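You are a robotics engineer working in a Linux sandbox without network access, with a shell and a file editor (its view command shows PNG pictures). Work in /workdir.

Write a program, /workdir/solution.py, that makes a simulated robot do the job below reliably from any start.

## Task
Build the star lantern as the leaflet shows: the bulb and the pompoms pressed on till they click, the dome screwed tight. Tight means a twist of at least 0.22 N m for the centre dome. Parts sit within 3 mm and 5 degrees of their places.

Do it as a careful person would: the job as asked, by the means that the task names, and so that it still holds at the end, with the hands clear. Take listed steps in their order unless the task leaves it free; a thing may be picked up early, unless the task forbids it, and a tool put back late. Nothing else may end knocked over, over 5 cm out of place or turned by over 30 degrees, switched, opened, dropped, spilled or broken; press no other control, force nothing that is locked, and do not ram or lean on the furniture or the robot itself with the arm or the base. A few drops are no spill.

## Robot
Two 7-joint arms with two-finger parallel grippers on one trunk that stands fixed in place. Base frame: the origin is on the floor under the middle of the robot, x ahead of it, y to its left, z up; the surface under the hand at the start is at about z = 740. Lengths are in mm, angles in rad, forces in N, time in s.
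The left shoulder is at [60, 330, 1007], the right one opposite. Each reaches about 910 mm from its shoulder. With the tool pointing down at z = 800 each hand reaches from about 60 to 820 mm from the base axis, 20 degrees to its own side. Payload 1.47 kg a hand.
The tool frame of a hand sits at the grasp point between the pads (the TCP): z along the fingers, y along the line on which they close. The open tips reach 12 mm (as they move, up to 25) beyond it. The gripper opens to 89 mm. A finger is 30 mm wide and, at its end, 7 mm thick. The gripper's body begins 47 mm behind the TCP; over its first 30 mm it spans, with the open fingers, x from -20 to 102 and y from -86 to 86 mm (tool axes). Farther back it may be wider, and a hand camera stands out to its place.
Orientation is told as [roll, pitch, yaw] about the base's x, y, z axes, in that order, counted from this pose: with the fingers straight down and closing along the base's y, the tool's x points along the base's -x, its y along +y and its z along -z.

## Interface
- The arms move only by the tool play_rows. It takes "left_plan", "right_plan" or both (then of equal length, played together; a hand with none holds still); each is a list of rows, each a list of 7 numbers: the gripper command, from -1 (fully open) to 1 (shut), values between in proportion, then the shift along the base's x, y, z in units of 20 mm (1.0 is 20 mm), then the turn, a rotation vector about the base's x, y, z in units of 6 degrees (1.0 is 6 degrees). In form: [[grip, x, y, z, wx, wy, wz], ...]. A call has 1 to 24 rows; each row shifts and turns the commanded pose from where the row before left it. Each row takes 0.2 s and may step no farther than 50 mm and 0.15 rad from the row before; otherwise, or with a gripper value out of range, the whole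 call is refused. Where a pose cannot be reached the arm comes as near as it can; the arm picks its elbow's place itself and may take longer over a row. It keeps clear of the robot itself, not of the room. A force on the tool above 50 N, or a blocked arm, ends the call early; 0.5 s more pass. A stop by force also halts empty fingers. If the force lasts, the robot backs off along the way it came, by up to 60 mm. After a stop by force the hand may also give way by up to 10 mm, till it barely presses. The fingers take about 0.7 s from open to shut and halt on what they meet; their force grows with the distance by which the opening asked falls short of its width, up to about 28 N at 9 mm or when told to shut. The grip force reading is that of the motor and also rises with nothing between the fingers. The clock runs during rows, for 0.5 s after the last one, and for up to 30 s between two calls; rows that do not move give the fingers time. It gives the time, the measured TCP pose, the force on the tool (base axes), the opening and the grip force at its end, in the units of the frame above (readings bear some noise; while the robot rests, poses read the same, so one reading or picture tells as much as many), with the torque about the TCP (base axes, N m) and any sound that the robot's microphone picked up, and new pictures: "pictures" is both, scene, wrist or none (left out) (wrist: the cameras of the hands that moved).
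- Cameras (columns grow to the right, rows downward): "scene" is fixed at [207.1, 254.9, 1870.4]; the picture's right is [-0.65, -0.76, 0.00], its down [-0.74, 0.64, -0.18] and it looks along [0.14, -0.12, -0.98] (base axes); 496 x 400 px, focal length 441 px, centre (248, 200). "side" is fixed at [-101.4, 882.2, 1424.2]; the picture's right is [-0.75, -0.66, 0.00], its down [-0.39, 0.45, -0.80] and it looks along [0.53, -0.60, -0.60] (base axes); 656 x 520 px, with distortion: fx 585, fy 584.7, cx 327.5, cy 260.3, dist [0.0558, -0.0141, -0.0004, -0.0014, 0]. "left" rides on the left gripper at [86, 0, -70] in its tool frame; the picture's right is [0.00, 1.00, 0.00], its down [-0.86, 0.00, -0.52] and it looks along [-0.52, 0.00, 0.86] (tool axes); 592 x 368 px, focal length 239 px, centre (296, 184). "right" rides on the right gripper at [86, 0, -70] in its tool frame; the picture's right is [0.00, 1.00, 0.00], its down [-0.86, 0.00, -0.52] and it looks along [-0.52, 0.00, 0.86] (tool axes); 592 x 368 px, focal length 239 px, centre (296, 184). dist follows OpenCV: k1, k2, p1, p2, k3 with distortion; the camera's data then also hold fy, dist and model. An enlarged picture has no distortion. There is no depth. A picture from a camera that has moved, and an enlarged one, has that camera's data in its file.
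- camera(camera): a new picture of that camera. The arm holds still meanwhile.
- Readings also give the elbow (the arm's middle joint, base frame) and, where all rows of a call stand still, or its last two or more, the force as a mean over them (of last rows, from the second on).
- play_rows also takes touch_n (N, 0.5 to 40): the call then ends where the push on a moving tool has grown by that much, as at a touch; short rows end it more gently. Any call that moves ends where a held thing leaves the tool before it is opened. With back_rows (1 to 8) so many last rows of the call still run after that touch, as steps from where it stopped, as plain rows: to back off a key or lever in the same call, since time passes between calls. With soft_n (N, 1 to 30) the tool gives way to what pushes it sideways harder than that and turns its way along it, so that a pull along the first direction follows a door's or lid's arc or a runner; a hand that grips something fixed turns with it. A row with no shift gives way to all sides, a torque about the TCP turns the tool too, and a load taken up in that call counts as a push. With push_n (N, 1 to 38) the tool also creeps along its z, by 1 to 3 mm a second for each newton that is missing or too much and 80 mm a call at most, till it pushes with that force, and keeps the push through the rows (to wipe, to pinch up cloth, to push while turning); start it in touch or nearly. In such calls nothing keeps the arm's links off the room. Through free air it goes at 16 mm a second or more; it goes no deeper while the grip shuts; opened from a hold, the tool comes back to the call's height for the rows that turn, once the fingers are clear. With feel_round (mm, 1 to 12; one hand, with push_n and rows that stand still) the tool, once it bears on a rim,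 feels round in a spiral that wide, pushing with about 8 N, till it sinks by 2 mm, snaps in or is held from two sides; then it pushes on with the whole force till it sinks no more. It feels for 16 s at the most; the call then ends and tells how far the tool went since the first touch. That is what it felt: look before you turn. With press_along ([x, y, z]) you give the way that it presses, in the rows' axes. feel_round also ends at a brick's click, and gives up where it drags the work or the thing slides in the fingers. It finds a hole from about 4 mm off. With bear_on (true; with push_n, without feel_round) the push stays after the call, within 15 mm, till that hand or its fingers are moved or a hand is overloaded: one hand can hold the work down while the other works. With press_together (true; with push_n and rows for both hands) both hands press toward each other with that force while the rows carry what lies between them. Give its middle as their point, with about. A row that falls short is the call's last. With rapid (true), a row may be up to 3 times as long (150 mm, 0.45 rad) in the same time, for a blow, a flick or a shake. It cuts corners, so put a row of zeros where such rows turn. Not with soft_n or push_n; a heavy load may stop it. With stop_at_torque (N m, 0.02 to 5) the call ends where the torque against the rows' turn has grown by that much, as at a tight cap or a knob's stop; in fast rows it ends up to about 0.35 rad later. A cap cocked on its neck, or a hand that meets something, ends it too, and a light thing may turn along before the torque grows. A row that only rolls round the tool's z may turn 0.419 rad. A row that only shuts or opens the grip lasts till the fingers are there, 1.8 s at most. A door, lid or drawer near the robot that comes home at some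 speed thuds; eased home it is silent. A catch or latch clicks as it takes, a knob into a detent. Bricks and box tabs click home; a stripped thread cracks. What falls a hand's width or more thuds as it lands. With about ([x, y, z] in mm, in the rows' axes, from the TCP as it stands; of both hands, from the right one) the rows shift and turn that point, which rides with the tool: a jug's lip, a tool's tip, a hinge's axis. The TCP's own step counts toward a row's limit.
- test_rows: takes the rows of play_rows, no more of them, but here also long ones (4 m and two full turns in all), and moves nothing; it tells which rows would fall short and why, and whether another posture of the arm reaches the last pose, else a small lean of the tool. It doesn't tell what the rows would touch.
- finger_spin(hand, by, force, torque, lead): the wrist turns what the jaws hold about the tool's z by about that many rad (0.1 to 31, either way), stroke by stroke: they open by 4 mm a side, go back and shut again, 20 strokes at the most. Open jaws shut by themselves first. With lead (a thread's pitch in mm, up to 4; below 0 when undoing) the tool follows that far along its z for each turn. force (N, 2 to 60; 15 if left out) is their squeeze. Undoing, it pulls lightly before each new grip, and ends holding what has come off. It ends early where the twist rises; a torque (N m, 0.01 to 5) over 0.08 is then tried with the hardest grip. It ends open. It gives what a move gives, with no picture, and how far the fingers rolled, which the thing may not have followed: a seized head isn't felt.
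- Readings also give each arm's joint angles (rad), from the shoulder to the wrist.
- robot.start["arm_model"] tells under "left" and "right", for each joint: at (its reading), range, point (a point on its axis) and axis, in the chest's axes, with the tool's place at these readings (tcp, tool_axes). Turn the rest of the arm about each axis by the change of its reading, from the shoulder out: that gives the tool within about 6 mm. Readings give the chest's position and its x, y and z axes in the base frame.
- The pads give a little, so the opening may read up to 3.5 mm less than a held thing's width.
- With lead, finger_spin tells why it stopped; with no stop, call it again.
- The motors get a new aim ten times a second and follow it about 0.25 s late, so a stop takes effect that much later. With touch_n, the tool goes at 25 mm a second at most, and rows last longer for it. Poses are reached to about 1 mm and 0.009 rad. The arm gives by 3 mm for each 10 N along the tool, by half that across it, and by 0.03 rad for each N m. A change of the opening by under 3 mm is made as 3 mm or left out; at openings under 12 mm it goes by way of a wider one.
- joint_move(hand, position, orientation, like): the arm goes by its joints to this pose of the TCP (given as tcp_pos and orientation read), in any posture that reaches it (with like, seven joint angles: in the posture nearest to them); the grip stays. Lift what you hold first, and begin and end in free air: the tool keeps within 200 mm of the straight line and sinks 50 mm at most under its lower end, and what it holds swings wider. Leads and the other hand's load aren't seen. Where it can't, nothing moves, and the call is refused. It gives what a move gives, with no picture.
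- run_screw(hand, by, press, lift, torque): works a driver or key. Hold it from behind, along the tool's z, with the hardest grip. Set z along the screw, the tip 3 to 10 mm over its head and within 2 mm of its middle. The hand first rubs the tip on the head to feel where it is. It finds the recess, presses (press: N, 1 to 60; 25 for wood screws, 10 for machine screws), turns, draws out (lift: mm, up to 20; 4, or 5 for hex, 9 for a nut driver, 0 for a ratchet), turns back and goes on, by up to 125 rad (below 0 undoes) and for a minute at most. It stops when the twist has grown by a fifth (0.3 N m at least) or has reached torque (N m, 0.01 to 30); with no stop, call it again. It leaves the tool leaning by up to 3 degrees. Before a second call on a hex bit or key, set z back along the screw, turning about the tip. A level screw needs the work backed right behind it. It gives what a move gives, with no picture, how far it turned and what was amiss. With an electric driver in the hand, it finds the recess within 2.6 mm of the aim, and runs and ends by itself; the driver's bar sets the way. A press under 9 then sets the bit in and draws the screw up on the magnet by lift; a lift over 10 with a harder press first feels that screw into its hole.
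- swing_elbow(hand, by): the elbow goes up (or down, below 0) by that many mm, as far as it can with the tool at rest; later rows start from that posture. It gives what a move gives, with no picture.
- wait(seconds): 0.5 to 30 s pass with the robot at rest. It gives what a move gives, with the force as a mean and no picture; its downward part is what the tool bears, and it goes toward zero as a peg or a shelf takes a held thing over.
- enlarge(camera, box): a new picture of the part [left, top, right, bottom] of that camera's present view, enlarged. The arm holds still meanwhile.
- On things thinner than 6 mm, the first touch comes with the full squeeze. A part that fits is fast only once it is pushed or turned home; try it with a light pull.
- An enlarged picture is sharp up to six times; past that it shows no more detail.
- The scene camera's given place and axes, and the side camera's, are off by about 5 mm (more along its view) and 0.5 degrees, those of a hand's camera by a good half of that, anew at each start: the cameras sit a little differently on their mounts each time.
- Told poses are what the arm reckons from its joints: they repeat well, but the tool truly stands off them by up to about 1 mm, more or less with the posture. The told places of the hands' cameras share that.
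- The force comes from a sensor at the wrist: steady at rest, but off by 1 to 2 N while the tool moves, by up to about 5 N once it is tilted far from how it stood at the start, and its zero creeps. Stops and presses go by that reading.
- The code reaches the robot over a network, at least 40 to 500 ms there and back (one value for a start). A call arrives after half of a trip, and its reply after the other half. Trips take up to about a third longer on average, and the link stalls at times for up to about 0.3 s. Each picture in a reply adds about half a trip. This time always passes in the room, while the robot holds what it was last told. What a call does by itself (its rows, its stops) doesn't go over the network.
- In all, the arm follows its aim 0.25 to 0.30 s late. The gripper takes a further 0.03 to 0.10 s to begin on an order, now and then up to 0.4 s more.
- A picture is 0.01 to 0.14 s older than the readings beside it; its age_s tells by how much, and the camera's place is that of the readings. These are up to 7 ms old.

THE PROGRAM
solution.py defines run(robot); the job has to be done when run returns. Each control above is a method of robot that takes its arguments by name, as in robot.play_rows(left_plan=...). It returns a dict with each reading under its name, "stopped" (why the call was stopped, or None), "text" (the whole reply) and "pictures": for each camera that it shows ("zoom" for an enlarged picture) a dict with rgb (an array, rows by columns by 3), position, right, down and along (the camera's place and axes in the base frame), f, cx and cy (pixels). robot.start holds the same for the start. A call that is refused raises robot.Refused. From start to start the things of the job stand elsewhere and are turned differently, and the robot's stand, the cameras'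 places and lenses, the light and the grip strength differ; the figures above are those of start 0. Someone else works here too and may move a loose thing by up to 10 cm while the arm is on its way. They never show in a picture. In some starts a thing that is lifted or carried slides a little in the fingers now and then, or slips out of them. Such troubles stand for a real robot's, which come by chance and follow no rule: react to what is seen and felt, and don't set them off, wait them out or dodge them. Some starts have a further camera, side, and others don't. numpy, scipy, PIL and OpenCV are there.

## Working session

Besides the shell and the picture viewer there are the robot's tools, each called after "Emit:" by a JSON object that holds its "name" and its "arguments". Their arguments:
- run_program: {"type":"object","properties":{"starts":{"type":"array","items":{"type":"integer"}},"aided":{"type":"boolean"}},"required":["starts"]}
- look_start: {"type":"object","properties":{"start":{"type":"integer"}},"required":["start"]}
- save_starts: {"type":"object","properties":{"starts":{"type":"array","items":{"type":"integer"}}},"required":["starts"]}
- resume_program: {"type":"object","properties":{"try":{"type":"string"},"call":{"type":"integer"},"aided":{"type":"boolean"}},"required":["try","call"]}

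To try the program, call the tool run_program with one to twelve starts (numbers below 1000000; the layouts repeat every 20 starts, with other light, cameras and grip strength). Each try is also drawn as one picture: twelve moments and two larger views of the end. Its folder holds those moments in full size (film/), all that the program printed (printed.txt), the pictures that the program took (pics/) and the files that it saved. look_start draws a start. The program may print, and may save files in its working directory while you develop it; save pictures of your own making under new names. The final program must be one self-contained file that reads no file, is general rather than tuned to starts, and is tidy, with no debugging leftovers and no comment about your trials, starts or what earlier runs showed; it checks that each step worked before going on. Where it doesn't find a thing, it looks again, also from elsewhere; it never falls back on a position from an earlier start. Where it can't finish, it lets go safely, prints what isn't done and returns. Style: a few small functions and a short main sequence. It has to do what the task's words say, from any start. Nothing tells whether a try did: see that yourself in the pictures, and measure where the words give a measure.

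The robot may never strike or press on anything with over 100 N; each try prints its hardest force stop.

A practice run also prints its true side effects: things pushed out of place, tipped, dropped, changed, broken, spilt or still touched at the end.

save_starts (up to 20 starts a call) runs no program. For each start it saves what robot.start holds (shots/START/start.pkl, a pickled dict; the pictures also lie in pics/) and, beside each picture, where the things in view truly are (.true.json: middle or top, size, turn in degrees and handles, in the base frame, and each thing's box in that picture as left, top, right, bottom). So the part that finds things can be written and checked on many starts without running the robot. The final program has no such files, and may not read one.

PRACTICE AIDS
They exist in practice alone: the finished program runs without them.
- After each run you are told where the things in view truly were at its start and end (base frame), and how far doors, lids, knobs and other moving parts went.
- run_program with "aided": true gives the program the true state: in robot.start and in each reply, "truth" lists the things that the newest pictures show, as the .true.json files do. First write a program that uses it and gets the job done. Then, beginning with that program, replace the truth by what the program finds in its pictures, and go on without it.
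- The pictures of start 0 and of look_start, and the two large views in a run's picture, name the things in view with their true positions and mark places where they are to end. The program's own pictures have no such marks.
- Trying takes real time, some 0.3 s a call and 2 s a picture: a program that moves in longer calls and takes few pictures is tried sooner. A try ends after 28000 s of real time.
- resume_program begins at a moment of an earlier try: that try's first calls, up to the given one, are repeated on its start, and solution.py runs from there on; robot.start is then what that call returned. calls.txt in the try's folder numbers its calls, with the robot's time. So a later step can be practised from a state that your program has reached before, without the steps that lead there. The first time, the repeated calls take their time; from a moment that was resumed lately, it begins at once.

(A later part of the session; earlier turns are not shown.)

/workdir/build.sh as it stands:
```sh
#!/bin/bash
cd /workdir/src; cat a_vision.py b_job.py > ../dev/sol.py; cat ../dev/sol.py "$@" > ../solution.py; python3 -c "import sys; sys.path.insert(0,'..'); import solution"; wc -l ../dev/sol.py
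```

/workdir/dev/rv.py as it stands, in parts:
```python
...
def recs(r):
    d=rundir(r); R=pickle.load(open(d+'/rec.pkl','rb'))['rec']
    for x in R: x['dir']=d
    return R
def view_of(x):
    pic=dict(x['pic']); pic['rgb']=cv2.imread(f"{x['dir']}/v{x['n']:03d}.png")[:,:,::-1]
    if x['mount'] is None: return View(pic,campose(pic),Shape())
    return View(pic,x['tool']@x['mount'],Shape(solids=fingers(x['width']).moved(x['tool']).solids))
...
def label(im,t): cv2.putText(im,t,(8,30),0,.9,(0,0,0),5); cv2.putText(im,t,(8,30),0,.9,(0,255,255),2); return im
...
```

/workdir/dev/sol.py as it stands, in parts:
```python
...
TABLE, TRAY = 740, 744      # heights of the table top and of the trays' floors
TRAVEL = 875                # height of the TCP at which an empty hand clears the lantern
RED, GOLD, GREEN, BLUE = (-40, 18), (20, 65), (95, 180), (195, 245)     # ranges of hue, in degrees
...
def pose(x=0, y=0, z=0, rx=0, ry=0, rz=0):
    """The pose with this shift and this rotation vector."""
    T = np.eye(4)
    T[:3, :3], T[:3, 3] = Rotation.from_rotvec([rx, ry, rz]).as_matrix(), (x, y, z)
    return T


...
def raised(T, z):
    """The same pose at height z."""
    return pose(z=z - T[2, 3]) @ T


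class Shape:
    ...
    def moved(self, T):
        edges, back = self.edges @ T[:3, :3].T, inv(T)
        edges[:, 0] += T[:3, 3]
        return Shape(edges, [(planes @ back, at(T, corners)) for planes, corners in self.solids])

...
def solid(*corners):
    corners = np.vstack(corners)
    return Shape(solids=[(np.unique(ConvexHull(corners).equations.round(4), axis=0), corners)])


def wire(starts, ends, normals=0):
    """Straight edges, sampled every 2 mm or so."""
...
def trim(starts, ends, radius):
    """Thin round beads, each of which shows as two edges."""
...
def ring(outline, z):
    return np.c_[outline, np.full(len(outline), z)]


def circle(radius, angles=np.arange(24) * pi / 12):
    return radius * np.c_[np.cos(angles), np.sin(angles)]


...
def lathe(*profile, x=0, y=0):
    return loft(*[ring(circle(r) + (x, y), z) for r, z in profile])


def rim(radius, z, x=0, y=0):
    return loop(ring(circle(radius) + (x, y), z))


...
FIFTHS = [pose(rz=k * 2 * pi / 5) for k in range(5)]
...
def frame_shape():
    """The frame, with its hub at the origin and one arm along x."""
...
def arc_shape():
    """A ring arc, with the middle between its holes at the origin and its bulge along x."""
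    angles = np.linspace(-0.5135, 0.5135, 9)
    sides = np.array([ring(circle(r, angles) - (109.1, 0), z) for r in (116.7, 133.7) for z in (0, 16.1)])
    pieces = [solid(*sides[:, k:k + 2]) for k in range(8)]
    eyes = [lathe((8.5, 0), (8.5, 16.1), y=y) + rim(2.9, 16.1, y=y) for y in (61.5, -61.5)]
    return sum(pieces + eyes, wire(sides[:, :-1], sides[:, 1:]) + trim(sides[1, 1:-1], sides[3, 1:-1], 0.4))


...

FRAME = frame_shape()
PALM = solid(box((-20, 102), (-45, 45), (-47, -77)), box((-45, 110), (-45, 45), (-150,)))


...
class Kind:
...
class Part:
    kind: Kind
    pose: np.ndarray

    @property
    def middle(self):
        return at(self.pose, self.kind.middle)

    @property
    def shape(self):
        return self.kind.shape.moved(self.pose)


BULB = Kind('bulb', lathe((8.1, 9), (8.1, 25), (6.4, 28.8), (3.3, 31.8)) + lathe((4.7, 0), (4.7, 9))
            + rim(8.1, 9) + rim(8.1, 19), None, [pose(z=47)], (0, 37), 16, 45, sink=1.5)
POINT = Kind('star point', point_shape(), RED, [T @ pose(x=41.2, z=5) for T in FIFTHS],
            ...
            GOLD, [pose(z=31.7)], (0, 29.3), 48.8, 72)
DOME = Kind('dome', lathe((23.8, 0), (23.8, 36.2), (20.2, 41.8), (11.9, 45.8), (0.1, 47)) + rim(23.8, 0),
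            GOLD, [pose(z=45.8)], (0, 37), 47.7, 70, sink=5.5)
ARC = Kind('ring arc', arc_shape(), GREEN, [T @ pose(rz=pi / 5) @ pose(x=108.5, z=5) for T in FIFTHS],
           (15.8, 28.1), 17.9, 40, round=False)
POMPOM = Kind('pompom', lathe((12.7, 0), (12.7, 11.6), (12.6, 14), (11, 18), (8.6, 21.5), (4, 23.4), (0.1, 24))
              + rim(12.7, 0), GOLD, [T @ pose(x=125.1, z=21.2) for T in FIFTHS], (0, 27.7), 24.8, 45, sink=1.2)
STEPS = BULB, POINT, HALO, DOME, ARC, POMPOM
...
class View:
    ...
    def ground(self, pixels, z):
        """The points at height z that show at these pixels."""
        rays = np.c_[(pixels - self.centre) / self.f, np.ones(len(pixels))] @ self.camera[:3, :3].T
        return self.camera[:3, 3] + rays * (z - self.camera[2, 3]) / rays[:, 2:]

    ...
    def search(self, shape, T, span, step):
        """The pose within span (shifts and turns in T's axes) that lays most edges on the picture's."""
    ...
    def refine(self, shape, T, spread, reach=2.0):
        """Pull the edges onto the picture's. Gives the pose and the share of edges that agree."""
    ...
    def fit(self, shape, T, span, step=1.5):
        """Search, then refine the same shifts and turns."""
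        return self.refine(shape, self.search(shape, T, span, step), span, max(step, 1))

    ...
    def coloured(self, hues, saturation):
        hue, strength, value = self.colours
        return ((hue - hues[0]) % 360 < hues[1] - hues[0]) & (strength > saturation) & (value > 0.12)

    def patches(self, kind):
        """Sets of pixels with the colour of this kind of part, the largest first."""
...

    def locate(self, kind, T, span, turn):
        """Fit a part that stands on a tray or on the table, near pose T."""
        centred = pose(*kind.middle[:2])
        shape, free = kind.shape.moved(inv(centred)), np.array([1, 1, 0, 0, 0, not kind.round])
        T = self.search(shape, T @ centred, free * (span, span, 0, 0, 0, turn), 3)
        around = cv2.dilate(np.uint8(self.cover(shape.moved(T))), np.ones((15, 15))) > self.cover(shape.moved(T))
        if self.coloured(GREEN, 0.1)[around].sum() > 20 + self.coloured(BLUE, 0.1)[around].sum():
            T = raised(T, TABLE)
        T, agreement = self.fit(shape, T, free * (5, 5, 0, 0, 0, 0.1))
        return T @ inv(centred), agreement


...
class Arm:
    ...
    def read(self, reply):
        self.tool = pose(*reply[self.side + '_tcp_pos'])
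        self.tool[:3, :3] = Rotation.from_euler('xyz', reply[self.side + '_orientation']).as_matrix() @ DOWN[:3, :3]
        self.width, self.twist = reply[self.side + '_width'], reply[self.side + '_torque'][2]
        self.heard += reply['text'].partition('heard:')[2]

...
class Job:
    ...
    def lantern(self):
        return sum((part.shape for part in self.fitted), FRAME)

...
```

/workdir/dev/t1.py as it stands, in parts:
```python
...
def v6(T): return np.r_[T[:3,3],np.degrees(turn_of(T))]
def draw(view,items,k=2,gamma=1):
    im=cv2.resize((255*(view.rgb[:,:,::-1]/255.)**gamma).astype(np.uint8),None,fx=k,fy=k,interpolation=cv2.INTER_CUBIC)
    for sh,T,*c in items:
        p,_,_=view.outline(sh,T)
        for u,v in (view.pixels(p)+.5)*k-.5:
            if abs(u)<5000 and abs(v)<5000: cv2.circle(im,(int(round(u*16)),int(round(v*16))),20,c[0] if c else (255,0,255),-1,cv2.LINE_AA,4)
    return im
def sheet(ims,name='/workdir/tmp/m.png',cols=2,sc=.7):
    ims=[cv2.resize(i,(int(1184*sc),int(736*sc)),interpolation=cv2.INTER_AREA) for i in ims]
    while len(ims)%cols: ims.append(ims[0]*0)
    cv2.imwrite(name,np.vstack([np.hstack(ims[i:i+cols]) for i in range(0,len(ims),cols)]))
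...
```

View /workdir/tmp/m.png

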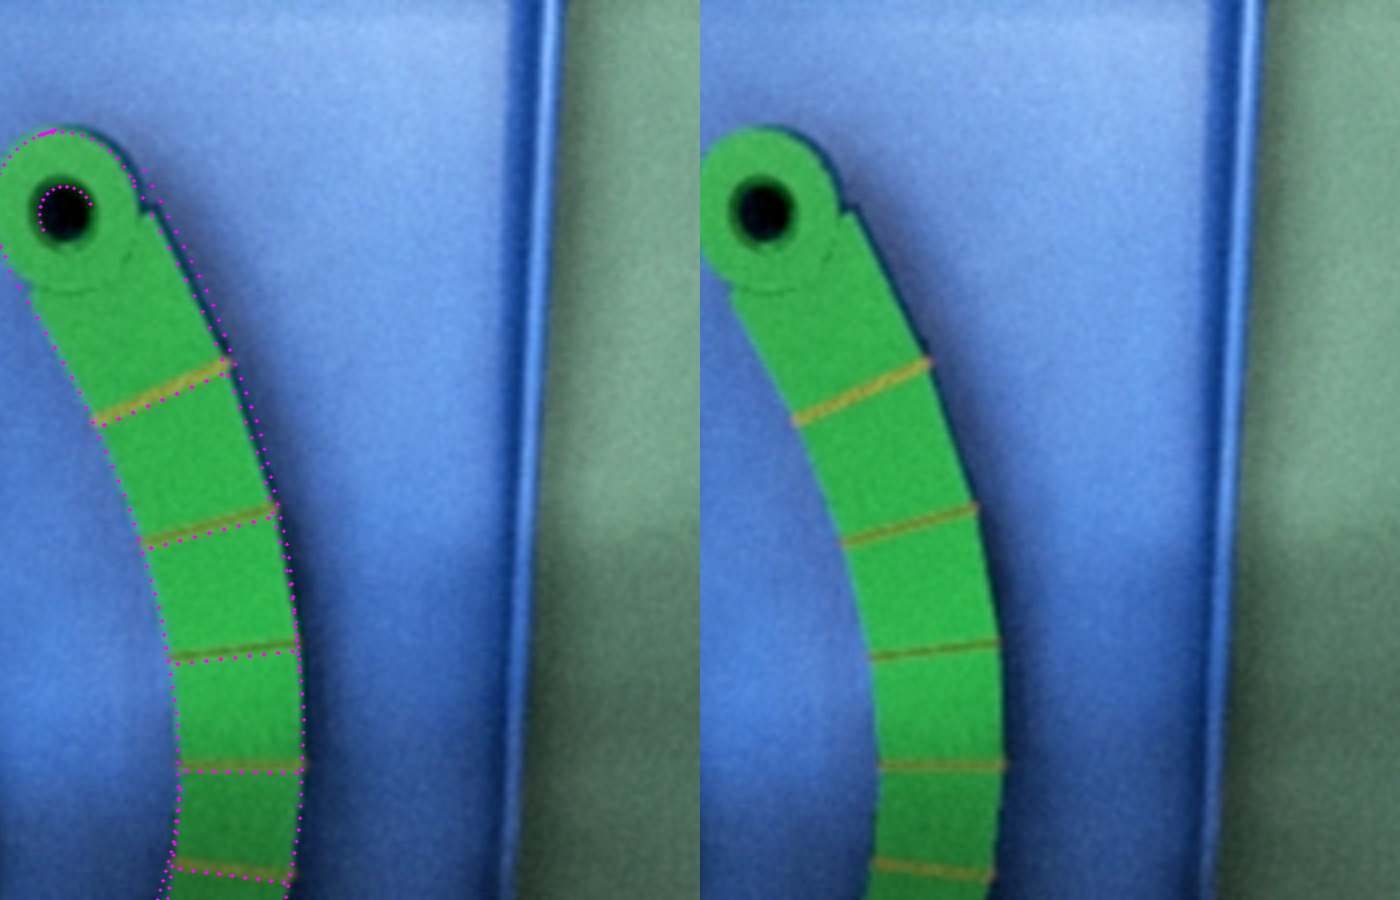

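```bash
cd /workdir/dev; cat > t4.py <<'E'
from rv import *
def arc(a=.466,ri=116.7,ro=133.7,h=16.1,e=8.5,hy=61.5,hr=3.9,tr=.45,cx=109.1,hz=0,bands=1):
    angles=np.linspace(-a,a,8)
    sides=np.array([ring(circle(r,angles)-(cx,0),z) for r in (ri,ro) for z in (0,h)])
    pieces=[solid(*sides[:,k:k+2]) for k in range(7)]
    eyes=[lathe((e,0),(e,h),y=y)+rim(hr,h+hz,y=y) for y in (hy,-hy)]
    s=sum(pieces+eyes,wire(sides[:,:-1],sides[:,1:]))
    return s+trim(sides[1,1:-1],sides[3,1:-1],tr) if bands else s
def opt(make,p,V,Ts,spread,steps,scale={}):
    def sc(p,Ts):
        sh=make(**p); o=[v.refine(sh,T,spread,.6) for v,T in zip(V,Ts)]; return np.mean([q for T,q in o]),[T for T,q in o]
    best,Ts=sc(p,Ts); print(best)
    for st in steps:
        for k in p:
            for d in (1,-1):
                for _ in range(4):
                    q=dict(p); q[k]+=d*st*scale.get(k,.6); s,T2=sc(q,Ts)
                    if s>best: best,p,Ts=s,q,T2
                    else: break
        print(round(best,3),{k:round(v,3) for k,v in p.items()})
    return p,Ts
R={x['n']:x for x in recs('015_start0')}; R7={x['n']:x for x in recs('015_start7')}
if __name__=='__main__':
    xs=[R[278],R[319],R[403],R7[174],R7[200]]; V=[view_of(x) for x in xs]
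    Ts=[v.fit(arc(bands=0),x['fits'][0][2],(10,10,0,0,0,.12),1)[0] for x,v in zip(xs,V)]
    print([v6(T) for T in Ts])
    p,Ts=opt(arc,dict(a=.466,ri=116.7,ro=133.7,h=16.1,e=8.5,hy=61.5,hr=3.9,tr=.45),V,Ts,(1,1,0,0,0,.02),(.5,.25),dict(a=.008,tr=.15))
    print([v6(T) for T in Ts])
    ims=[draw(V[i],[(arc(**p),Ts[i])],k=3)[0:1100,600:1300] for i in (0,3)]
    cv2.imwrite('../tmp/m.png',np.hstack(ims))
E
python3 t4.py
```

```text
[array([576.95, -59.82, 744.  ,  -0.  ,  -0.  ,  -4.64]), array([576.51, -63.32, 744.  ,   0.  ,   0.  ,  -4.03]), array([579.1 , -63.18, 744.  ,  -0.  ,   0.  ,  -4.14]), array([531.82, -56.13, 744.  ,  -0.  ,  -0.  ,  -1.14]), array([532.54, -44.5 , 744.  ,  -0.  ,   0.  ,   6.08])]
0.6206265449278389
0.669 {'a': 0.47, 'ri': 116.4, 'ro': 133.7, 'h': 15.2, 'e': 8.5, 'hy': 61.5, 'hr': 2.7, 'tr': 0.6}
0.733 {'a': 0.478, 'ri': 116.4, 'ro': 133.85, 'h': 15.8, 'e': 8.35, 'hy': 61.5, 'hr': 3.0, 'tr': 0.75}
[array([576.94, -59.87, 744.  ,   0.  ,   0.  ,  -4.64]), array([576.51, -63.49, 744.  ,  -0.  ,   0.  ,  -4.01]), array([579.09, -63.7 , 744.  ,  -0.  ,   0.  ,  -4.26]), array([531.8 , -56.45, 744.  ,   0.  ,   0.  ,  -1.25]), array([532.6 , -44.89, 744.  ,  -0.  ,   0.  ,   5.97])]
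```

```bash
cd /workdir/dev; cat > t5.py <<'E'
from t4 import *
def cap(r,z,h,n=5): return [(max(r*np.cos(a),.1),z+h*np.sin(a)) for a in np.linspace(0,pi/2,n+1)]
def bulb(sr=4.7,sz=0,r=8.1,z0=9,z1=19,z2=24,h=8.1):
    return lathe((r,z0),*cap(r,z2,h))+lathe((sr,sz),(sr,z0))+rim(sr,sz)+rim(r,z0)+rim(r,z1)
def dome(r=23.8,z0=0,z1=36.2,h=11,r2=23.8):
    return lathe((r,z0),*cap(r2,z1,h))+rim(r,z0)+rim(r2,z1)
ims=[]
for make,p,xs,kind in ((bulb,dict(sr=4.7,sz=0,r=8.1,z0=9,z1=19,z2=24,h=8.1),[R[50],R[56],R[62],R7[24],R7[30]],BULB),(dome,dict(r=23.8,z0=0,z1=36.2,h=11,r2=23.8),[R[225],R[249],R7[144]],DOME)):
    V=[view_of(x) for x in xs]; Ts=[x['tool']@x['cur'][2] for x in xs]
    for x,T in zip(xs,Ts): print('free',[v6(inv(x['tool']@pose(z=15))@f[2]@inv(x['cur'][2])@pose(z=15)) for f in x['fits']])
    T0=Ts; Ts=[v.fit(make(**p),T,(2,2,0,0,0,0),.3)[0] for v,T in zip(V,Ts)]
    p,Ts=opt(make,p,V,Ts,(.5,.5,0,0,0,0),(1,.5,.25))
    print([v6(inv(a)@b)[:3] for a,b in zip(T0,Ts)])
    ims+=[draw(V[i],[(make(**p),Ts[i])],gamma=.6) for i in (0,-1)]
sheet(ims)
E
python3 t5.py
```

```text
free [array([-2.53, -0.02,  3.46,  0.  ,  5.19, -0.  ])]
free [array([ -1.45,  -0.02,   1.78,   0.  , -11.15,   0.  ])]
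free [array([ 0.9 ,  0.35,  0.99,  0.  , 14.47, -0.  ])]
free [array([-1.3 , -0.03,  2.76,  0.  , 13.91, -0.  ])]
free [array([-1.74, -0.03,  2.35, -0.  , -4.39, -0.  ]), array([ 0.19, -0.02,  0.02,  0.  , -0.  , -0.  ])]
0.6630166127309634
0.768 {'sr': 3.5, 'sz': 0, 'r': 7.5, 'z0': 8.4, 'z1': 18.4, 'z2': 24, 'h': 8.1}
0.812 {'sr': 3.5, 'sz': 0, 'r': 7.8, 'z0': 8.7, 'z1': 18.7, 'z2': 23.7, 'h': 8.1}
0.818 {'sr': 3.65, 'sz': 0, 'r': 7.8, 'z0': 8.55, 'z1': 18.7, 'z2': 23.7, 'h': 8.1}
[array([ 0.01, -0.75,  0.  ]), array([-0.01, -0.68,  0.  ]), array([-0.  , -0.65,  0.  ]), array([ 0.04, -0.26, -0.  ]), array([ 0.06, -0.3 ,  0.  ])]
free [array([ 0.19, -0.03,  0.15,  0.  ,  5.72,  0.  ])]
free [array([-0.07,  0.02,  0.88,  0.  ,  2.12,  0.  ]), array([ 0.77, -0.01,  0.08,  0.  , -0.  , -0.  ])]
free [array([ 0.16, -0.02, -0.  , -0.  ,  2.1 ,  0.  ]), array([ 0.51, -0.01, -0.02, -0.  ,  0.  ,  0.  ])]
0.6725400572424819
0.677 {'r': 23.2, 'z0': 0, 'z1': 35.6, 'h': 11, 'r2': 23.8}
0.704 {'r': 23.5, 'z0': 0.6, 'z1': 35.6, 'h': 11, 'r2': 23.5}
0.718 {'r': 23.65, 'z0': 0.6, 'z1': 35.6, 'h': 11, 'r2': 23.65}
[array([-0.02, -1.74, -0.  ]), array([-0.  , -1.21, -0.  ]), array([ 0.01, -0.91,  0.  ])]
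```

View /workdir/tmp/m.png

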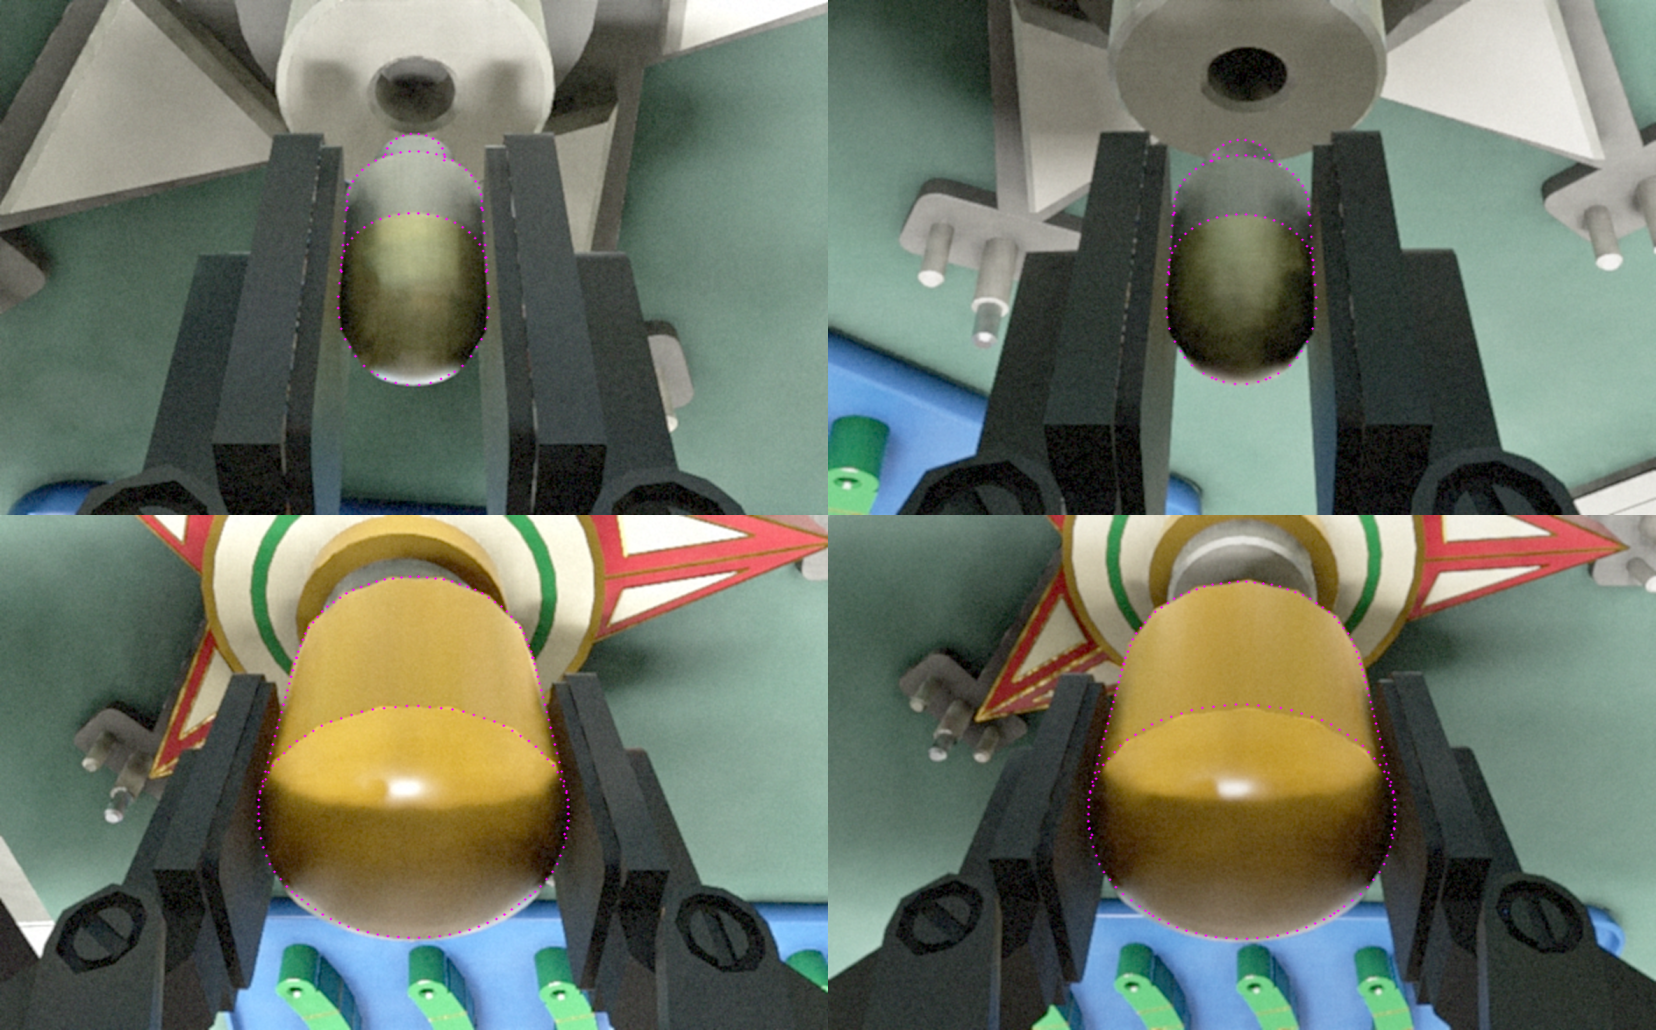

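```bash
cd /workdir/dev; python3 - <<'E'
from rv import *
R={x['n']:x for x in recs('015_start0')}; R7={x['n']:x for x in recs('015_start7')}
ims=[]
for x in R[6],R[12],R[16],R7[6]:
    v=view_of(x); print(v.f,x['tool'][:3,3],v.camera[:3,3]); ims.append(label(draw(v,[]),str(x['n'])))
sheet(ims)
E
```

```text
426.6 [ 359.9  169.7 1100.3] [ 277.16  170.62 1165.05]
436.8 [ 361.  -129.8 1100.5] [ 270.58 -127.83 1174.27]
427.1 [ 360.5  530.9 1101.3] [ 277.76  531.82 1166.05]
431.4 [ 360.   169.6 1099.9] [ 277.06  169.71 1170.93]
```

View /workdir/tmp/m.png

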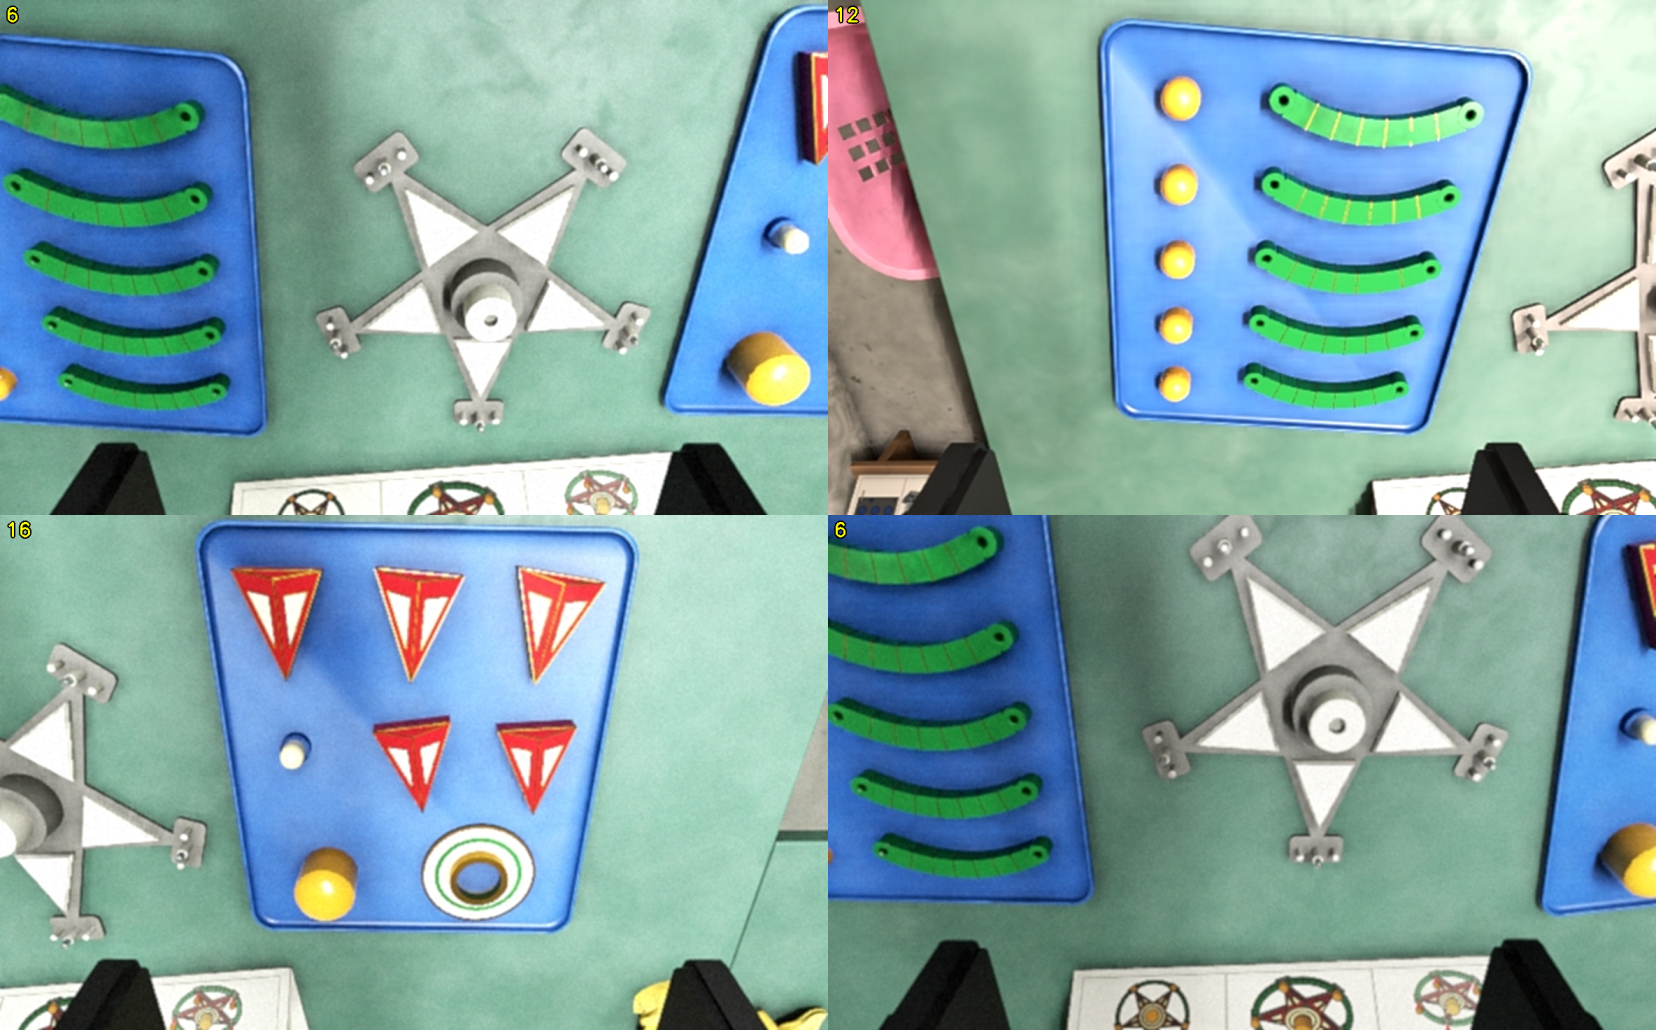

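```bash
cd /workdir/dev; python3 - <<'E'
from rv import *
R=recs('015_start0'); last=None
for x in R:
    t=[q for q in x['truth'] if q['name']=='lantern frame']
    if t and t[0]['centre']!=last: last=t[0]['centre']; print(x['n'],x['by'],last,t[0]['yaw'],x['tool'][:3,3])
E
sed -n '/^\[8[5-9]\]/p;/^\[9[0-6]\]/p' ../runs/015_start0/log.txt | cut -c1-330; sed -n '1,8p;90,97p' ../runs/015_start0/calls.txt | cut -c1-250
```

```text
4 overview [500.0, 225.0, 768.0] -89.0 [ 359.9  169.7 1100.3]
31 pick [432.0, 218.0, 768.0] -88.0 [586.1 385.7 859.2]
56 see_hold [430.0, 219.0, 768.0] -88.0 [423.3 221.7 846.1]
62 see_hold [431.0, 219.0, 768.0] -88.0 [422.2 216.4 844.6]
153 check [430.0, 220.0, 768.0] -88.0 [358.8 261.6 854.1]
275 check [435.0, 219.0, 768.0] -90.0 [427.5 218.8 865. ]
291 see_hold [435.0, 220.0, 768.0] -90.0 [531.  288.6 814.1]
[85]   picture pick
[85]   fit _ref bulb [ 0.23 -0.23 -0.   -0.   -0.   -0.  ] q 0.42
[85] SETBACK the bulb is not where it was
[87]    go l  at [443.7 441.3 874.6] wr 44 err [ 0.   0.4 -0.4 -0.  -0.   0. ] F [0.2, -0.4, -0.1] Tz -0.01 w 53.1 q [ 0.  -0.1 -0.3  2.4 -0.   0.8 -2.3] 
[87] PLAN star point left [460.17 622.47 757.57] -> seat [23.35 71.85 18.57] t 205.5
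[88]    go l  at [460.2 622.7 860.3] wr 57 err [-0.12  0.23  0.3  -0.18  0.1  -0.11] F [-0.1, 0.6, 0.0] Tz -0.01 w 84.5 q [-0.2  0.2 -0.5  2.1  0.2  0.8 -2.3] 
[89]   picture pick
[89]   fit _ref star point [-0.29 -0.66 -0.    0.   -0.   -0.8 ] q 0.7
[90]    go l  at [459.3 619.7 855.2] wr 57 err [ 0.37 -0.28  0.2   0.3  -0.27  0.12] F [0.0, -0.2, -0.5] Tz 0.0 w 84.5 q [-0.2  0.2 -0.5  2.1  0.1  0.8 -2.3] 
[91]    go l {'touch_n': 6} at [458.8 619.4 772.5] wr 57 err [-0.13 -0.58  1.   -0.11 -0.01  0.12] F [0.2, 0.1, -0.2] Tz 0.0 w 84.5 q [-0.2  0.4 -0.4  2.1  0.3  0.6 -2.3] 
[93]    go l  at [458.7 619.1 822. ] wr 56 err [  0.    -0.1  -10.9    0.    -0.11   0.  ] F [0.1, 0.2, -0.3] Tz -0.01 w 0.0 q [-0.2  0.3 -0.4  2.1  0.2  0.7 -2.3] stopped in row 5 (left hand): the held thing left the tool; the commanded pose is now the measured one
[94]    go l  at [444.8 294.4 832.5] wr 169 err [-0.6  -0.23 -0.4  -0.    0.    0.24] F [-0.2, -0.2, -0.6] Tz -0.01 w 0.0 q [ 0.3 -0.  -0.2  2.5 -0.   0.7 -0.2] 
[95]    go l {'touch_n': 6} at [446.  294.8 810.1] wr 168 err [ 0.6   0.17  0.6  -0.11  0.03 -0.39] F [0.4, -0.2, -0.3] Tz 0.0 w 0.0 q [ 0.3  0.  -0.2  2.5  0.   0.6 -0.2] 
[95] SETBACK the star point slipped out
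1 3.1 s play_rows
2 4.3 s play_rows
3 5.5 s play_rows
4 5.7 s enlarge
5 7.2 s play_rows
6 7.3 s enlarge
7 14.5 s play_rows
8 18.3 s play_rows
90 208.3 s play_rows
91 212.4 s play_rows
92 214.2 s play_rows
93 215.7 s play_rows
94 218.6 s play_rows
95 220.3 s play_rows
96 221.3 s play_rows
97 223.0 s play_rows
```

```bash
cd /workdir; python3 - <<'E'
s=open('src/a_vision.py').read()
def rep(a,b,n=1):
    global s
    assert s.count(a)>=1,a
    s=s.replace(a,b)
rep("TRAVEL = 875 ","TRAVEL = 870 ")
rep('''def rim(radius''','''def capped(radius, bottom, shoulder, top):
    """A cylinder with a rounded top."""
    cap = circle(1, np.linspace(0, 1.56, 6)) * (radius, top - shoulder) + (0, shoulder)
    return lathe((radius, bottom), *cap) + rim(radius, bottom)


def rim(radius''')
rep('''    angles = np.linspace(-0.5135, 0.5135, 9)
    sides = np.array([ring(circle(r, angles) - (109.1, 0), z) for r in (116.7, 133.7) for z in (0, 16.1)])
    pieces = [solid(*sides[:, k:k + 2]) for k in range(8)]
    eyes = [lathe((8.5, 0), (8.5, 16.1), y=y) + rim(2.9, 16.1, y=y) for y in (61.5, -61.5)]
    return sum(pieces + eyes, wire(sides[:, :-1], sides[:, 1:]) + trim(sides[1, 1:-1], sides[3, 1:-1], 0.4))
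''','''    angles = np.linspace(-0.473, 0.473, 8)
    sides = np.array([ring(circle(r, angles) - (109.1, 0), z) for r in (116.5, 133.8) for z in (0, 16)])
    pieces = [solid(*sides[:, k:k + 2]) for k in range(7)]
    eyes = [lathe((8.4, 0), (8.4, 16), y=y) + rim(3, 16, y=y) for y in (61.5, -61.5)]
    return sum(pieces + eyes, wire(sides[:, :-1], sides[:, 1:]) + trim(sides[1, 1:-1], sides[3, 1:-1], 0.6))
''')
rep('''FRAME = frame_shape()
''','''FRAME = frame_shape()
HOLDER = lathe((11, 0), (11, 8.5)) + rim(11, 0)     # in which the bulb stands on its tray
''')
rep('''    pose: np.ndarray

''','''    pose: np.ndarray
    agreement: float = 0    # share of its edges that showed where it was found

''')
rep('''BULB = Kind('bulb', lathe((8.1, 9), (8.1, 25), (6.4, 28.8), (3.3, 31.8)) + lathe((4.7, 0), (4.7, 9))
            + rim(8.1, 9) + rim(8.1, 19), None, [pose(z=47)], (0, 37), 16, 45, sink=1.5)''',
'''BULB = Kind('bulb', capped(7.85, 8.6, 23.7, 31.8) + rim(7.85, 18.7) + lathe((3.8, 0), (3.8, 8.6)) + rim(3.8, 0),
            None, [pose(z=47)], (0, 37), 16, 45, sink=1.5)''')
rep('''lathe((23.8, 0), (23.8, 36.2), (20.2, 41.8), (11.9, 45.8), (0.1, 47)) + rim(23.8, 0),
            GOLD''','''capped(23.7, 0, 35.7, 46.8) + rim(23.7, 35.7), GOLD''')
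rep('''lathe((12.7, 0), (12.7, 11.6), (12.6, 14), (11, 18), (8.6, 21.5), (4, 23.4), (0.1, 24))
              + rim(12.7, 0), GOLD, [T @ pose(x=125.1, z=21.2) for T in FIFTHS], (0, 27.7)''','''capped(12.6, 0, 11.8, 24.2), GOLD, [T @ pose(x=125.1, z=21.2) for T in FIFTHS],
              (0, 27.7)''')
i=s.index("    def locate(self")
s=s[:i]+'''    def floor(self, shape):
        """The height of what the shape stands on, by the colour around it: a tray, the table or neither."""
        inner = np.uint8(self.cover(shape))
        around = cv2.dilate(inner, np.ones((15, 15))) > (inner | self.cover(self.screen))
        blue, green = (self.coloured(hues, 0.12)[around].sum() for hues in (BLUE, GREEN))
        return None if blue + green < 0.5 * around.sum() else TRAY if blue > 0.5 * green else TABLE

    def locate(self, kind, T, span, turn):
        """Fit a part that stands on a tray or on the table, near pose T."""
        centred, free = pose(*kind.middle[:2]), np.array([1, 1, 0, 0, 0, not kind.round])
        shape = (kind.shape + HOLDER if kind is BULB else kind.shape).moved(inv(centred))
        T = self.search(shape, T @ centred, free * (span, span, 0, 0, 0, turn), 3)
        floor = self.floor(shape.moved(T))
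        T, agreement = self.fit(shape, raised(T, floor or TRAY), free * (5, 5, 0, 0, 0, 0.1))
        return Part(kind, T @ inv(centred), agreement * (1 if floor else 0.7))


def find_parts(view):
    """The loose parts in a view."""
    taken, fits, parts = view.cover(view.screen), [], []
    for kind in STEPS:
        for patch in view.patches(kind):
            patch = view.ground(np.argwhere(patch & ~taken)[:, ::-1], TRAY + kind.middle[2])[:, :2]
            centre, radius = cv2.minEnclosingCircle(np.float32(patch)) if len(patch) > 25 else ((0, 0), 0)
            if 0.35 < radius / kind.radius < 1.8:
                start = pose(*centre - kind.middle[:2], TRAY)
                fits.append(view.locate(kind, start, 8 + abs(radius - kind.radius), pi))
    for part in sorted(fits, key=lambda part: -part.agreement):
        cover = view.cover(part.shape)
        if part.agreement > (0.6 if part.kind.round else 0.45) and (cover & taken).sum() < 0.4 * cover.sum():
            parts.append(part)
            taken |= cover
    return parts
'''
open('src/a_vision.py','w').write(s)
E
./build.sh; cd dev; cat > t6.py <<'E'
from rv import *
import sol
for r in sys.argv[1:]:
  for x in recs(r):
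    if x['by']!='overview': continue
    v=view_of(x); fr=[f[2] for f in x['fits'] if f[1]=='frame']; F=fr[0] if fr else x['frame']
    if F is None: continue
    v.screen+=lantern(x).moved(F); t=time.time(); P=find_parts(v); out=[]
    for p in P:
        c=[norm((np.array(q['centre'])-p.middle)[:2]) for q in x['truth'] if q['name']==p.kind.name]
        out.append(f"{p.kind.name[:2]}{p.agreement:.2f}"+(f"/{min(c):.0f}" if c and min(c)<15 else f"@{p.middle[0]:.0f},{p.middle[1]:.0f}"))
    print(r[-1],x['n'],x['side'][0],f'{time.time()-t:.1f}s',*out)
E
python3 t6.py 015_start0 015_start7
```

```text
796 ../dev/sol.py
0 6 l 2.1s po0.90@583,-189 bu0.75@446,444 do0.72@559,460 ri0.70/2 ri0.68/4 ri0.67/3 ri0.66/3 ri0.65/3
0 10 r 1.9s po0.89/4 po0.87@583,-188 ri0.69/3 ri0.61/3
0 12 r 2.5s po0.88/2 po0.88@583,-188 po0.85/3 po0.83/2 po0.76/1 ri0.73/1 ri0.71/2 ri0.67/2 ri0.66/2 ri0.63/1
0 16 l 1.7s bu0.79@446,442 do0.77@559,458 ha0.74/3 st0.64/3 st0.62/3 st0.61/2 st0.58/2 st0.53/2
0 23 l 7.2s bu0.72@440,448 ri0.62/3 ri0.59/4 ri0.58/4
0 26 r 2.1s po0.90/3 po0.88@579,-189 po0.86/3 po0.85/3 po0.84/2 ri0.70/2 ri0.66/0 ri0.65/1 ri0.64/2 ri0.64/1
0 29 l 2.3s do0.77@553,460 bu0.75@439,444 ha0.74/3 st0.67/5 st0.65/4 st0.65/5 st0.65/3 st0.62/5
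0 36 l 2.2s ri0.69/2 ri0.68/2 ri0.65/3 ri0.64/4 ri0.62/2
0 39 r 4.1s po0.77/0 po0.75/1 ri0.72/2 ri0.70/2 po0.68/1 po0.66@580,-187 ri0.46/1
0 42 l 1.9s bu0.79@444,437 ha0.74/4 do0.73@557,454 st0.66/4 st0.66/4 st0.63/4 st0.62/4 st0.61/4
0 77 l 4.4s ri0.61/3 ri0.59/3 st0.59/4 ri0.45@472,-15
0 80 r 2.2s po0.92/2 po0.91/3 po0.91/2 po0.91@582,-190 po0.90/3 ri0.72/1 ri0.71/2 ri0.71/2 ri0.70/1 ri0.70/1
0 83 l 1.8s do0.75@557,461 ha0.71/3 st0.64/3 st0.61/2 st0.56/3 st0.56/3 st0.48/3
0 100 l 2.8s po0.97/8 po0.84/8 do0.72@553,457 st0.65/4 ri0.65/3 ri0.63/4 ri0.60/5 ri0.60/5 ri0.57/5
0 103 r 7.6s po0.74@579,-187 po0.70/1 po0.65/3 po0.63/2 ri0.59/3
0 106 l 3.1s do0.72@553,458 st0.65/4 st0.65/4 st0.63/3 st0.62/3 st0.61/4
0 210 l 1.4s po0.96/3 po0.86@584,-190 do0.73@559,460 ri0.73/2 ri0.70/4 ri0.68/3 ri0.68/2 ri0.66/3
0 213 r 1.9s po0.90@582,-188 po0.87/1 po0.87/2 po0.79/1 ri0.76/1 po0.75/1 ri0.71/2 ri0.67/2 ri0.67/1 ri0.66/2
0 217 l 0.2s do0.76@559,456
0 235 l 2.6s
0 238 r 1.9s po0.92/3 po0.90/3 po0.89/3 po0.88@579,-189 po0.87/2 ri0.74/0 ri0.72/2 ri0.66/1 ri0.66/1 ri0.63/1
0 241 l 0.8s do0.75@554,459
0 311 l 2.1s ri0.67/3 ri0.65/6 ri0.63/3 ri0.60/3 ri0.55/5
0 314 r 4.6s ri0.65/1
0 317 l 0.2s
0 353 l 1.7s ri0.69/3 ri0.66/2 ri0.65/3 ri0.64/2 ri0.49@362,-6
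0 356 r 3.0s po0.92/1 po0.92@583,-189 po0.91/2 po0.91/3 po0.90/2 ri0.74/1 ri0.69/1 ri0.68/2 ri0.65/2 ri0.64/1
0 359 l 0.2s
0 395 l 1.7s ri0.62/3 ri0.60/4 ri0.59/4 ri0.58/4
0 398 r 4.2s po0.81/4 po0.79@578,-187 po0.78/3 po0.77/3 po0.76/2 ri0.68/2 ri0.67/3 ri0.66/2 ri0.65/2 ri0.62/2
0 401 l 0.8s
0 442 l 2.5s ri0.66/3 ri0.66/2 ri0.64/3 ri0.64/2 ri0.60/9
0 447 r 3.1s ri0.72/3 po0.69/1 ri0.67/2 po0.65@581,-187 ri0.48/2
0 452 l 0.0s
0 462 l 3.1s
0 465 r 1.8s po0.93/3 po0.92/2 po0.92/4 po0.92@582,-191 po0.90/2 ri0.80/3 ri0.75/3 ri0.73/2 ri0.72/1 ri0.70/1
0 468 l 1.2s po0.65@702,763
0 476 l 1.9s po0.86/7 po0.85/9 ri0.64/4 ri0.62/2 ri0.62/2 ri0.60/5 ri0.56/5
0 479 r 5.6s
0 482 l 2.5s
7 6 l 2.5s do0.74@536,492 ri0.73/3 bu0.71@427,459 ri0.70/2 ri0.66/3 ri0.66/3 ri0.63/2
7 10 r 1.0s po0.84@538,-189 ri0.76/3
7 12 r 2.2s po0.90/1 po0.90/2 po0.89@539,-186 po0.87/1 ri0.76/1 ri0.75/2 po0.74/2 ri0.70/2 ri0.69/2
7 16 l 1.7s bu0.77@429,459 do0.76@537,493 ha0.76/3 st0.61/1 st0.60/0 st0.60/2 st0.60/2 st0.58/1
7 192 l 5.1s ri0.63/3 ri0.63/3 ri0.59/3 ri0.45@313,-23
7 195 r 1.5s po0.90/1 po0.90/0 po0.89@540,-185 po0.89/1 po0.87/0 ri0.70/2 ri0.69/2 ri0.69/2 ri0.68/2 ri0.66/2
7 198 l 0.4s
7 218 l 2.6s ri0.68/4 ri0.66/3 ri0.64/3 ri0.58/4 ri0.50/7
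7 221 r 1.4s po0.86/3 po0.84/3 po0.84/3 ri0.80/3 po0.71@542,-188 ri0.54/4
7 224 l 0.2s
7 232 l 4.2s ri0.51/3 ri0.46@480,-25
7 235 r 2.1s po0.94/3 po0.92/2 po0.91/2 po0.90/2 po0.90@538,-184 ri0.79/1 ri0.77/2 ri0.73/1 ri0.73/1 ri0.59/1
7 238 l 0.3s
7 252 l 2.7s po0.93/4 po0.82/4 ri0.61/4 ri0.60/5 ri0.58/4 ri0.53/5 ri0.46/5
7 255 r 2.3s po0.82@542,-184 po0.81/2 po0.78/2 po0.75/3 po0.74/2 ri0.67/5 ri0.67/4 ri0.66/3
7 258 l 1.1s
7 268 l 2.0s po0.90@542,-183 ri0.71/4 ri0.67/2 ri0.67/2 ri0.64/4 ri0.57/5
7 271 r 1.9s po0.89@539,-186 po0.89/2 po0.88/2 po0.82/2 ri0.74/2 po0.72/2 ri0.69/2 ri0.69/1 ri0.51/2
7 275 l 0.1s
7 284 l 4.1s
7 287 r 1.5s po0.93/2 po0.92/2 po0.92@539,-184 po0.91/2 po0.91/2 ri0.73/0 ri0.71/1 ri0.71/1 ri0.69/1 ri0.63/2
7 290 l 0.5s
```

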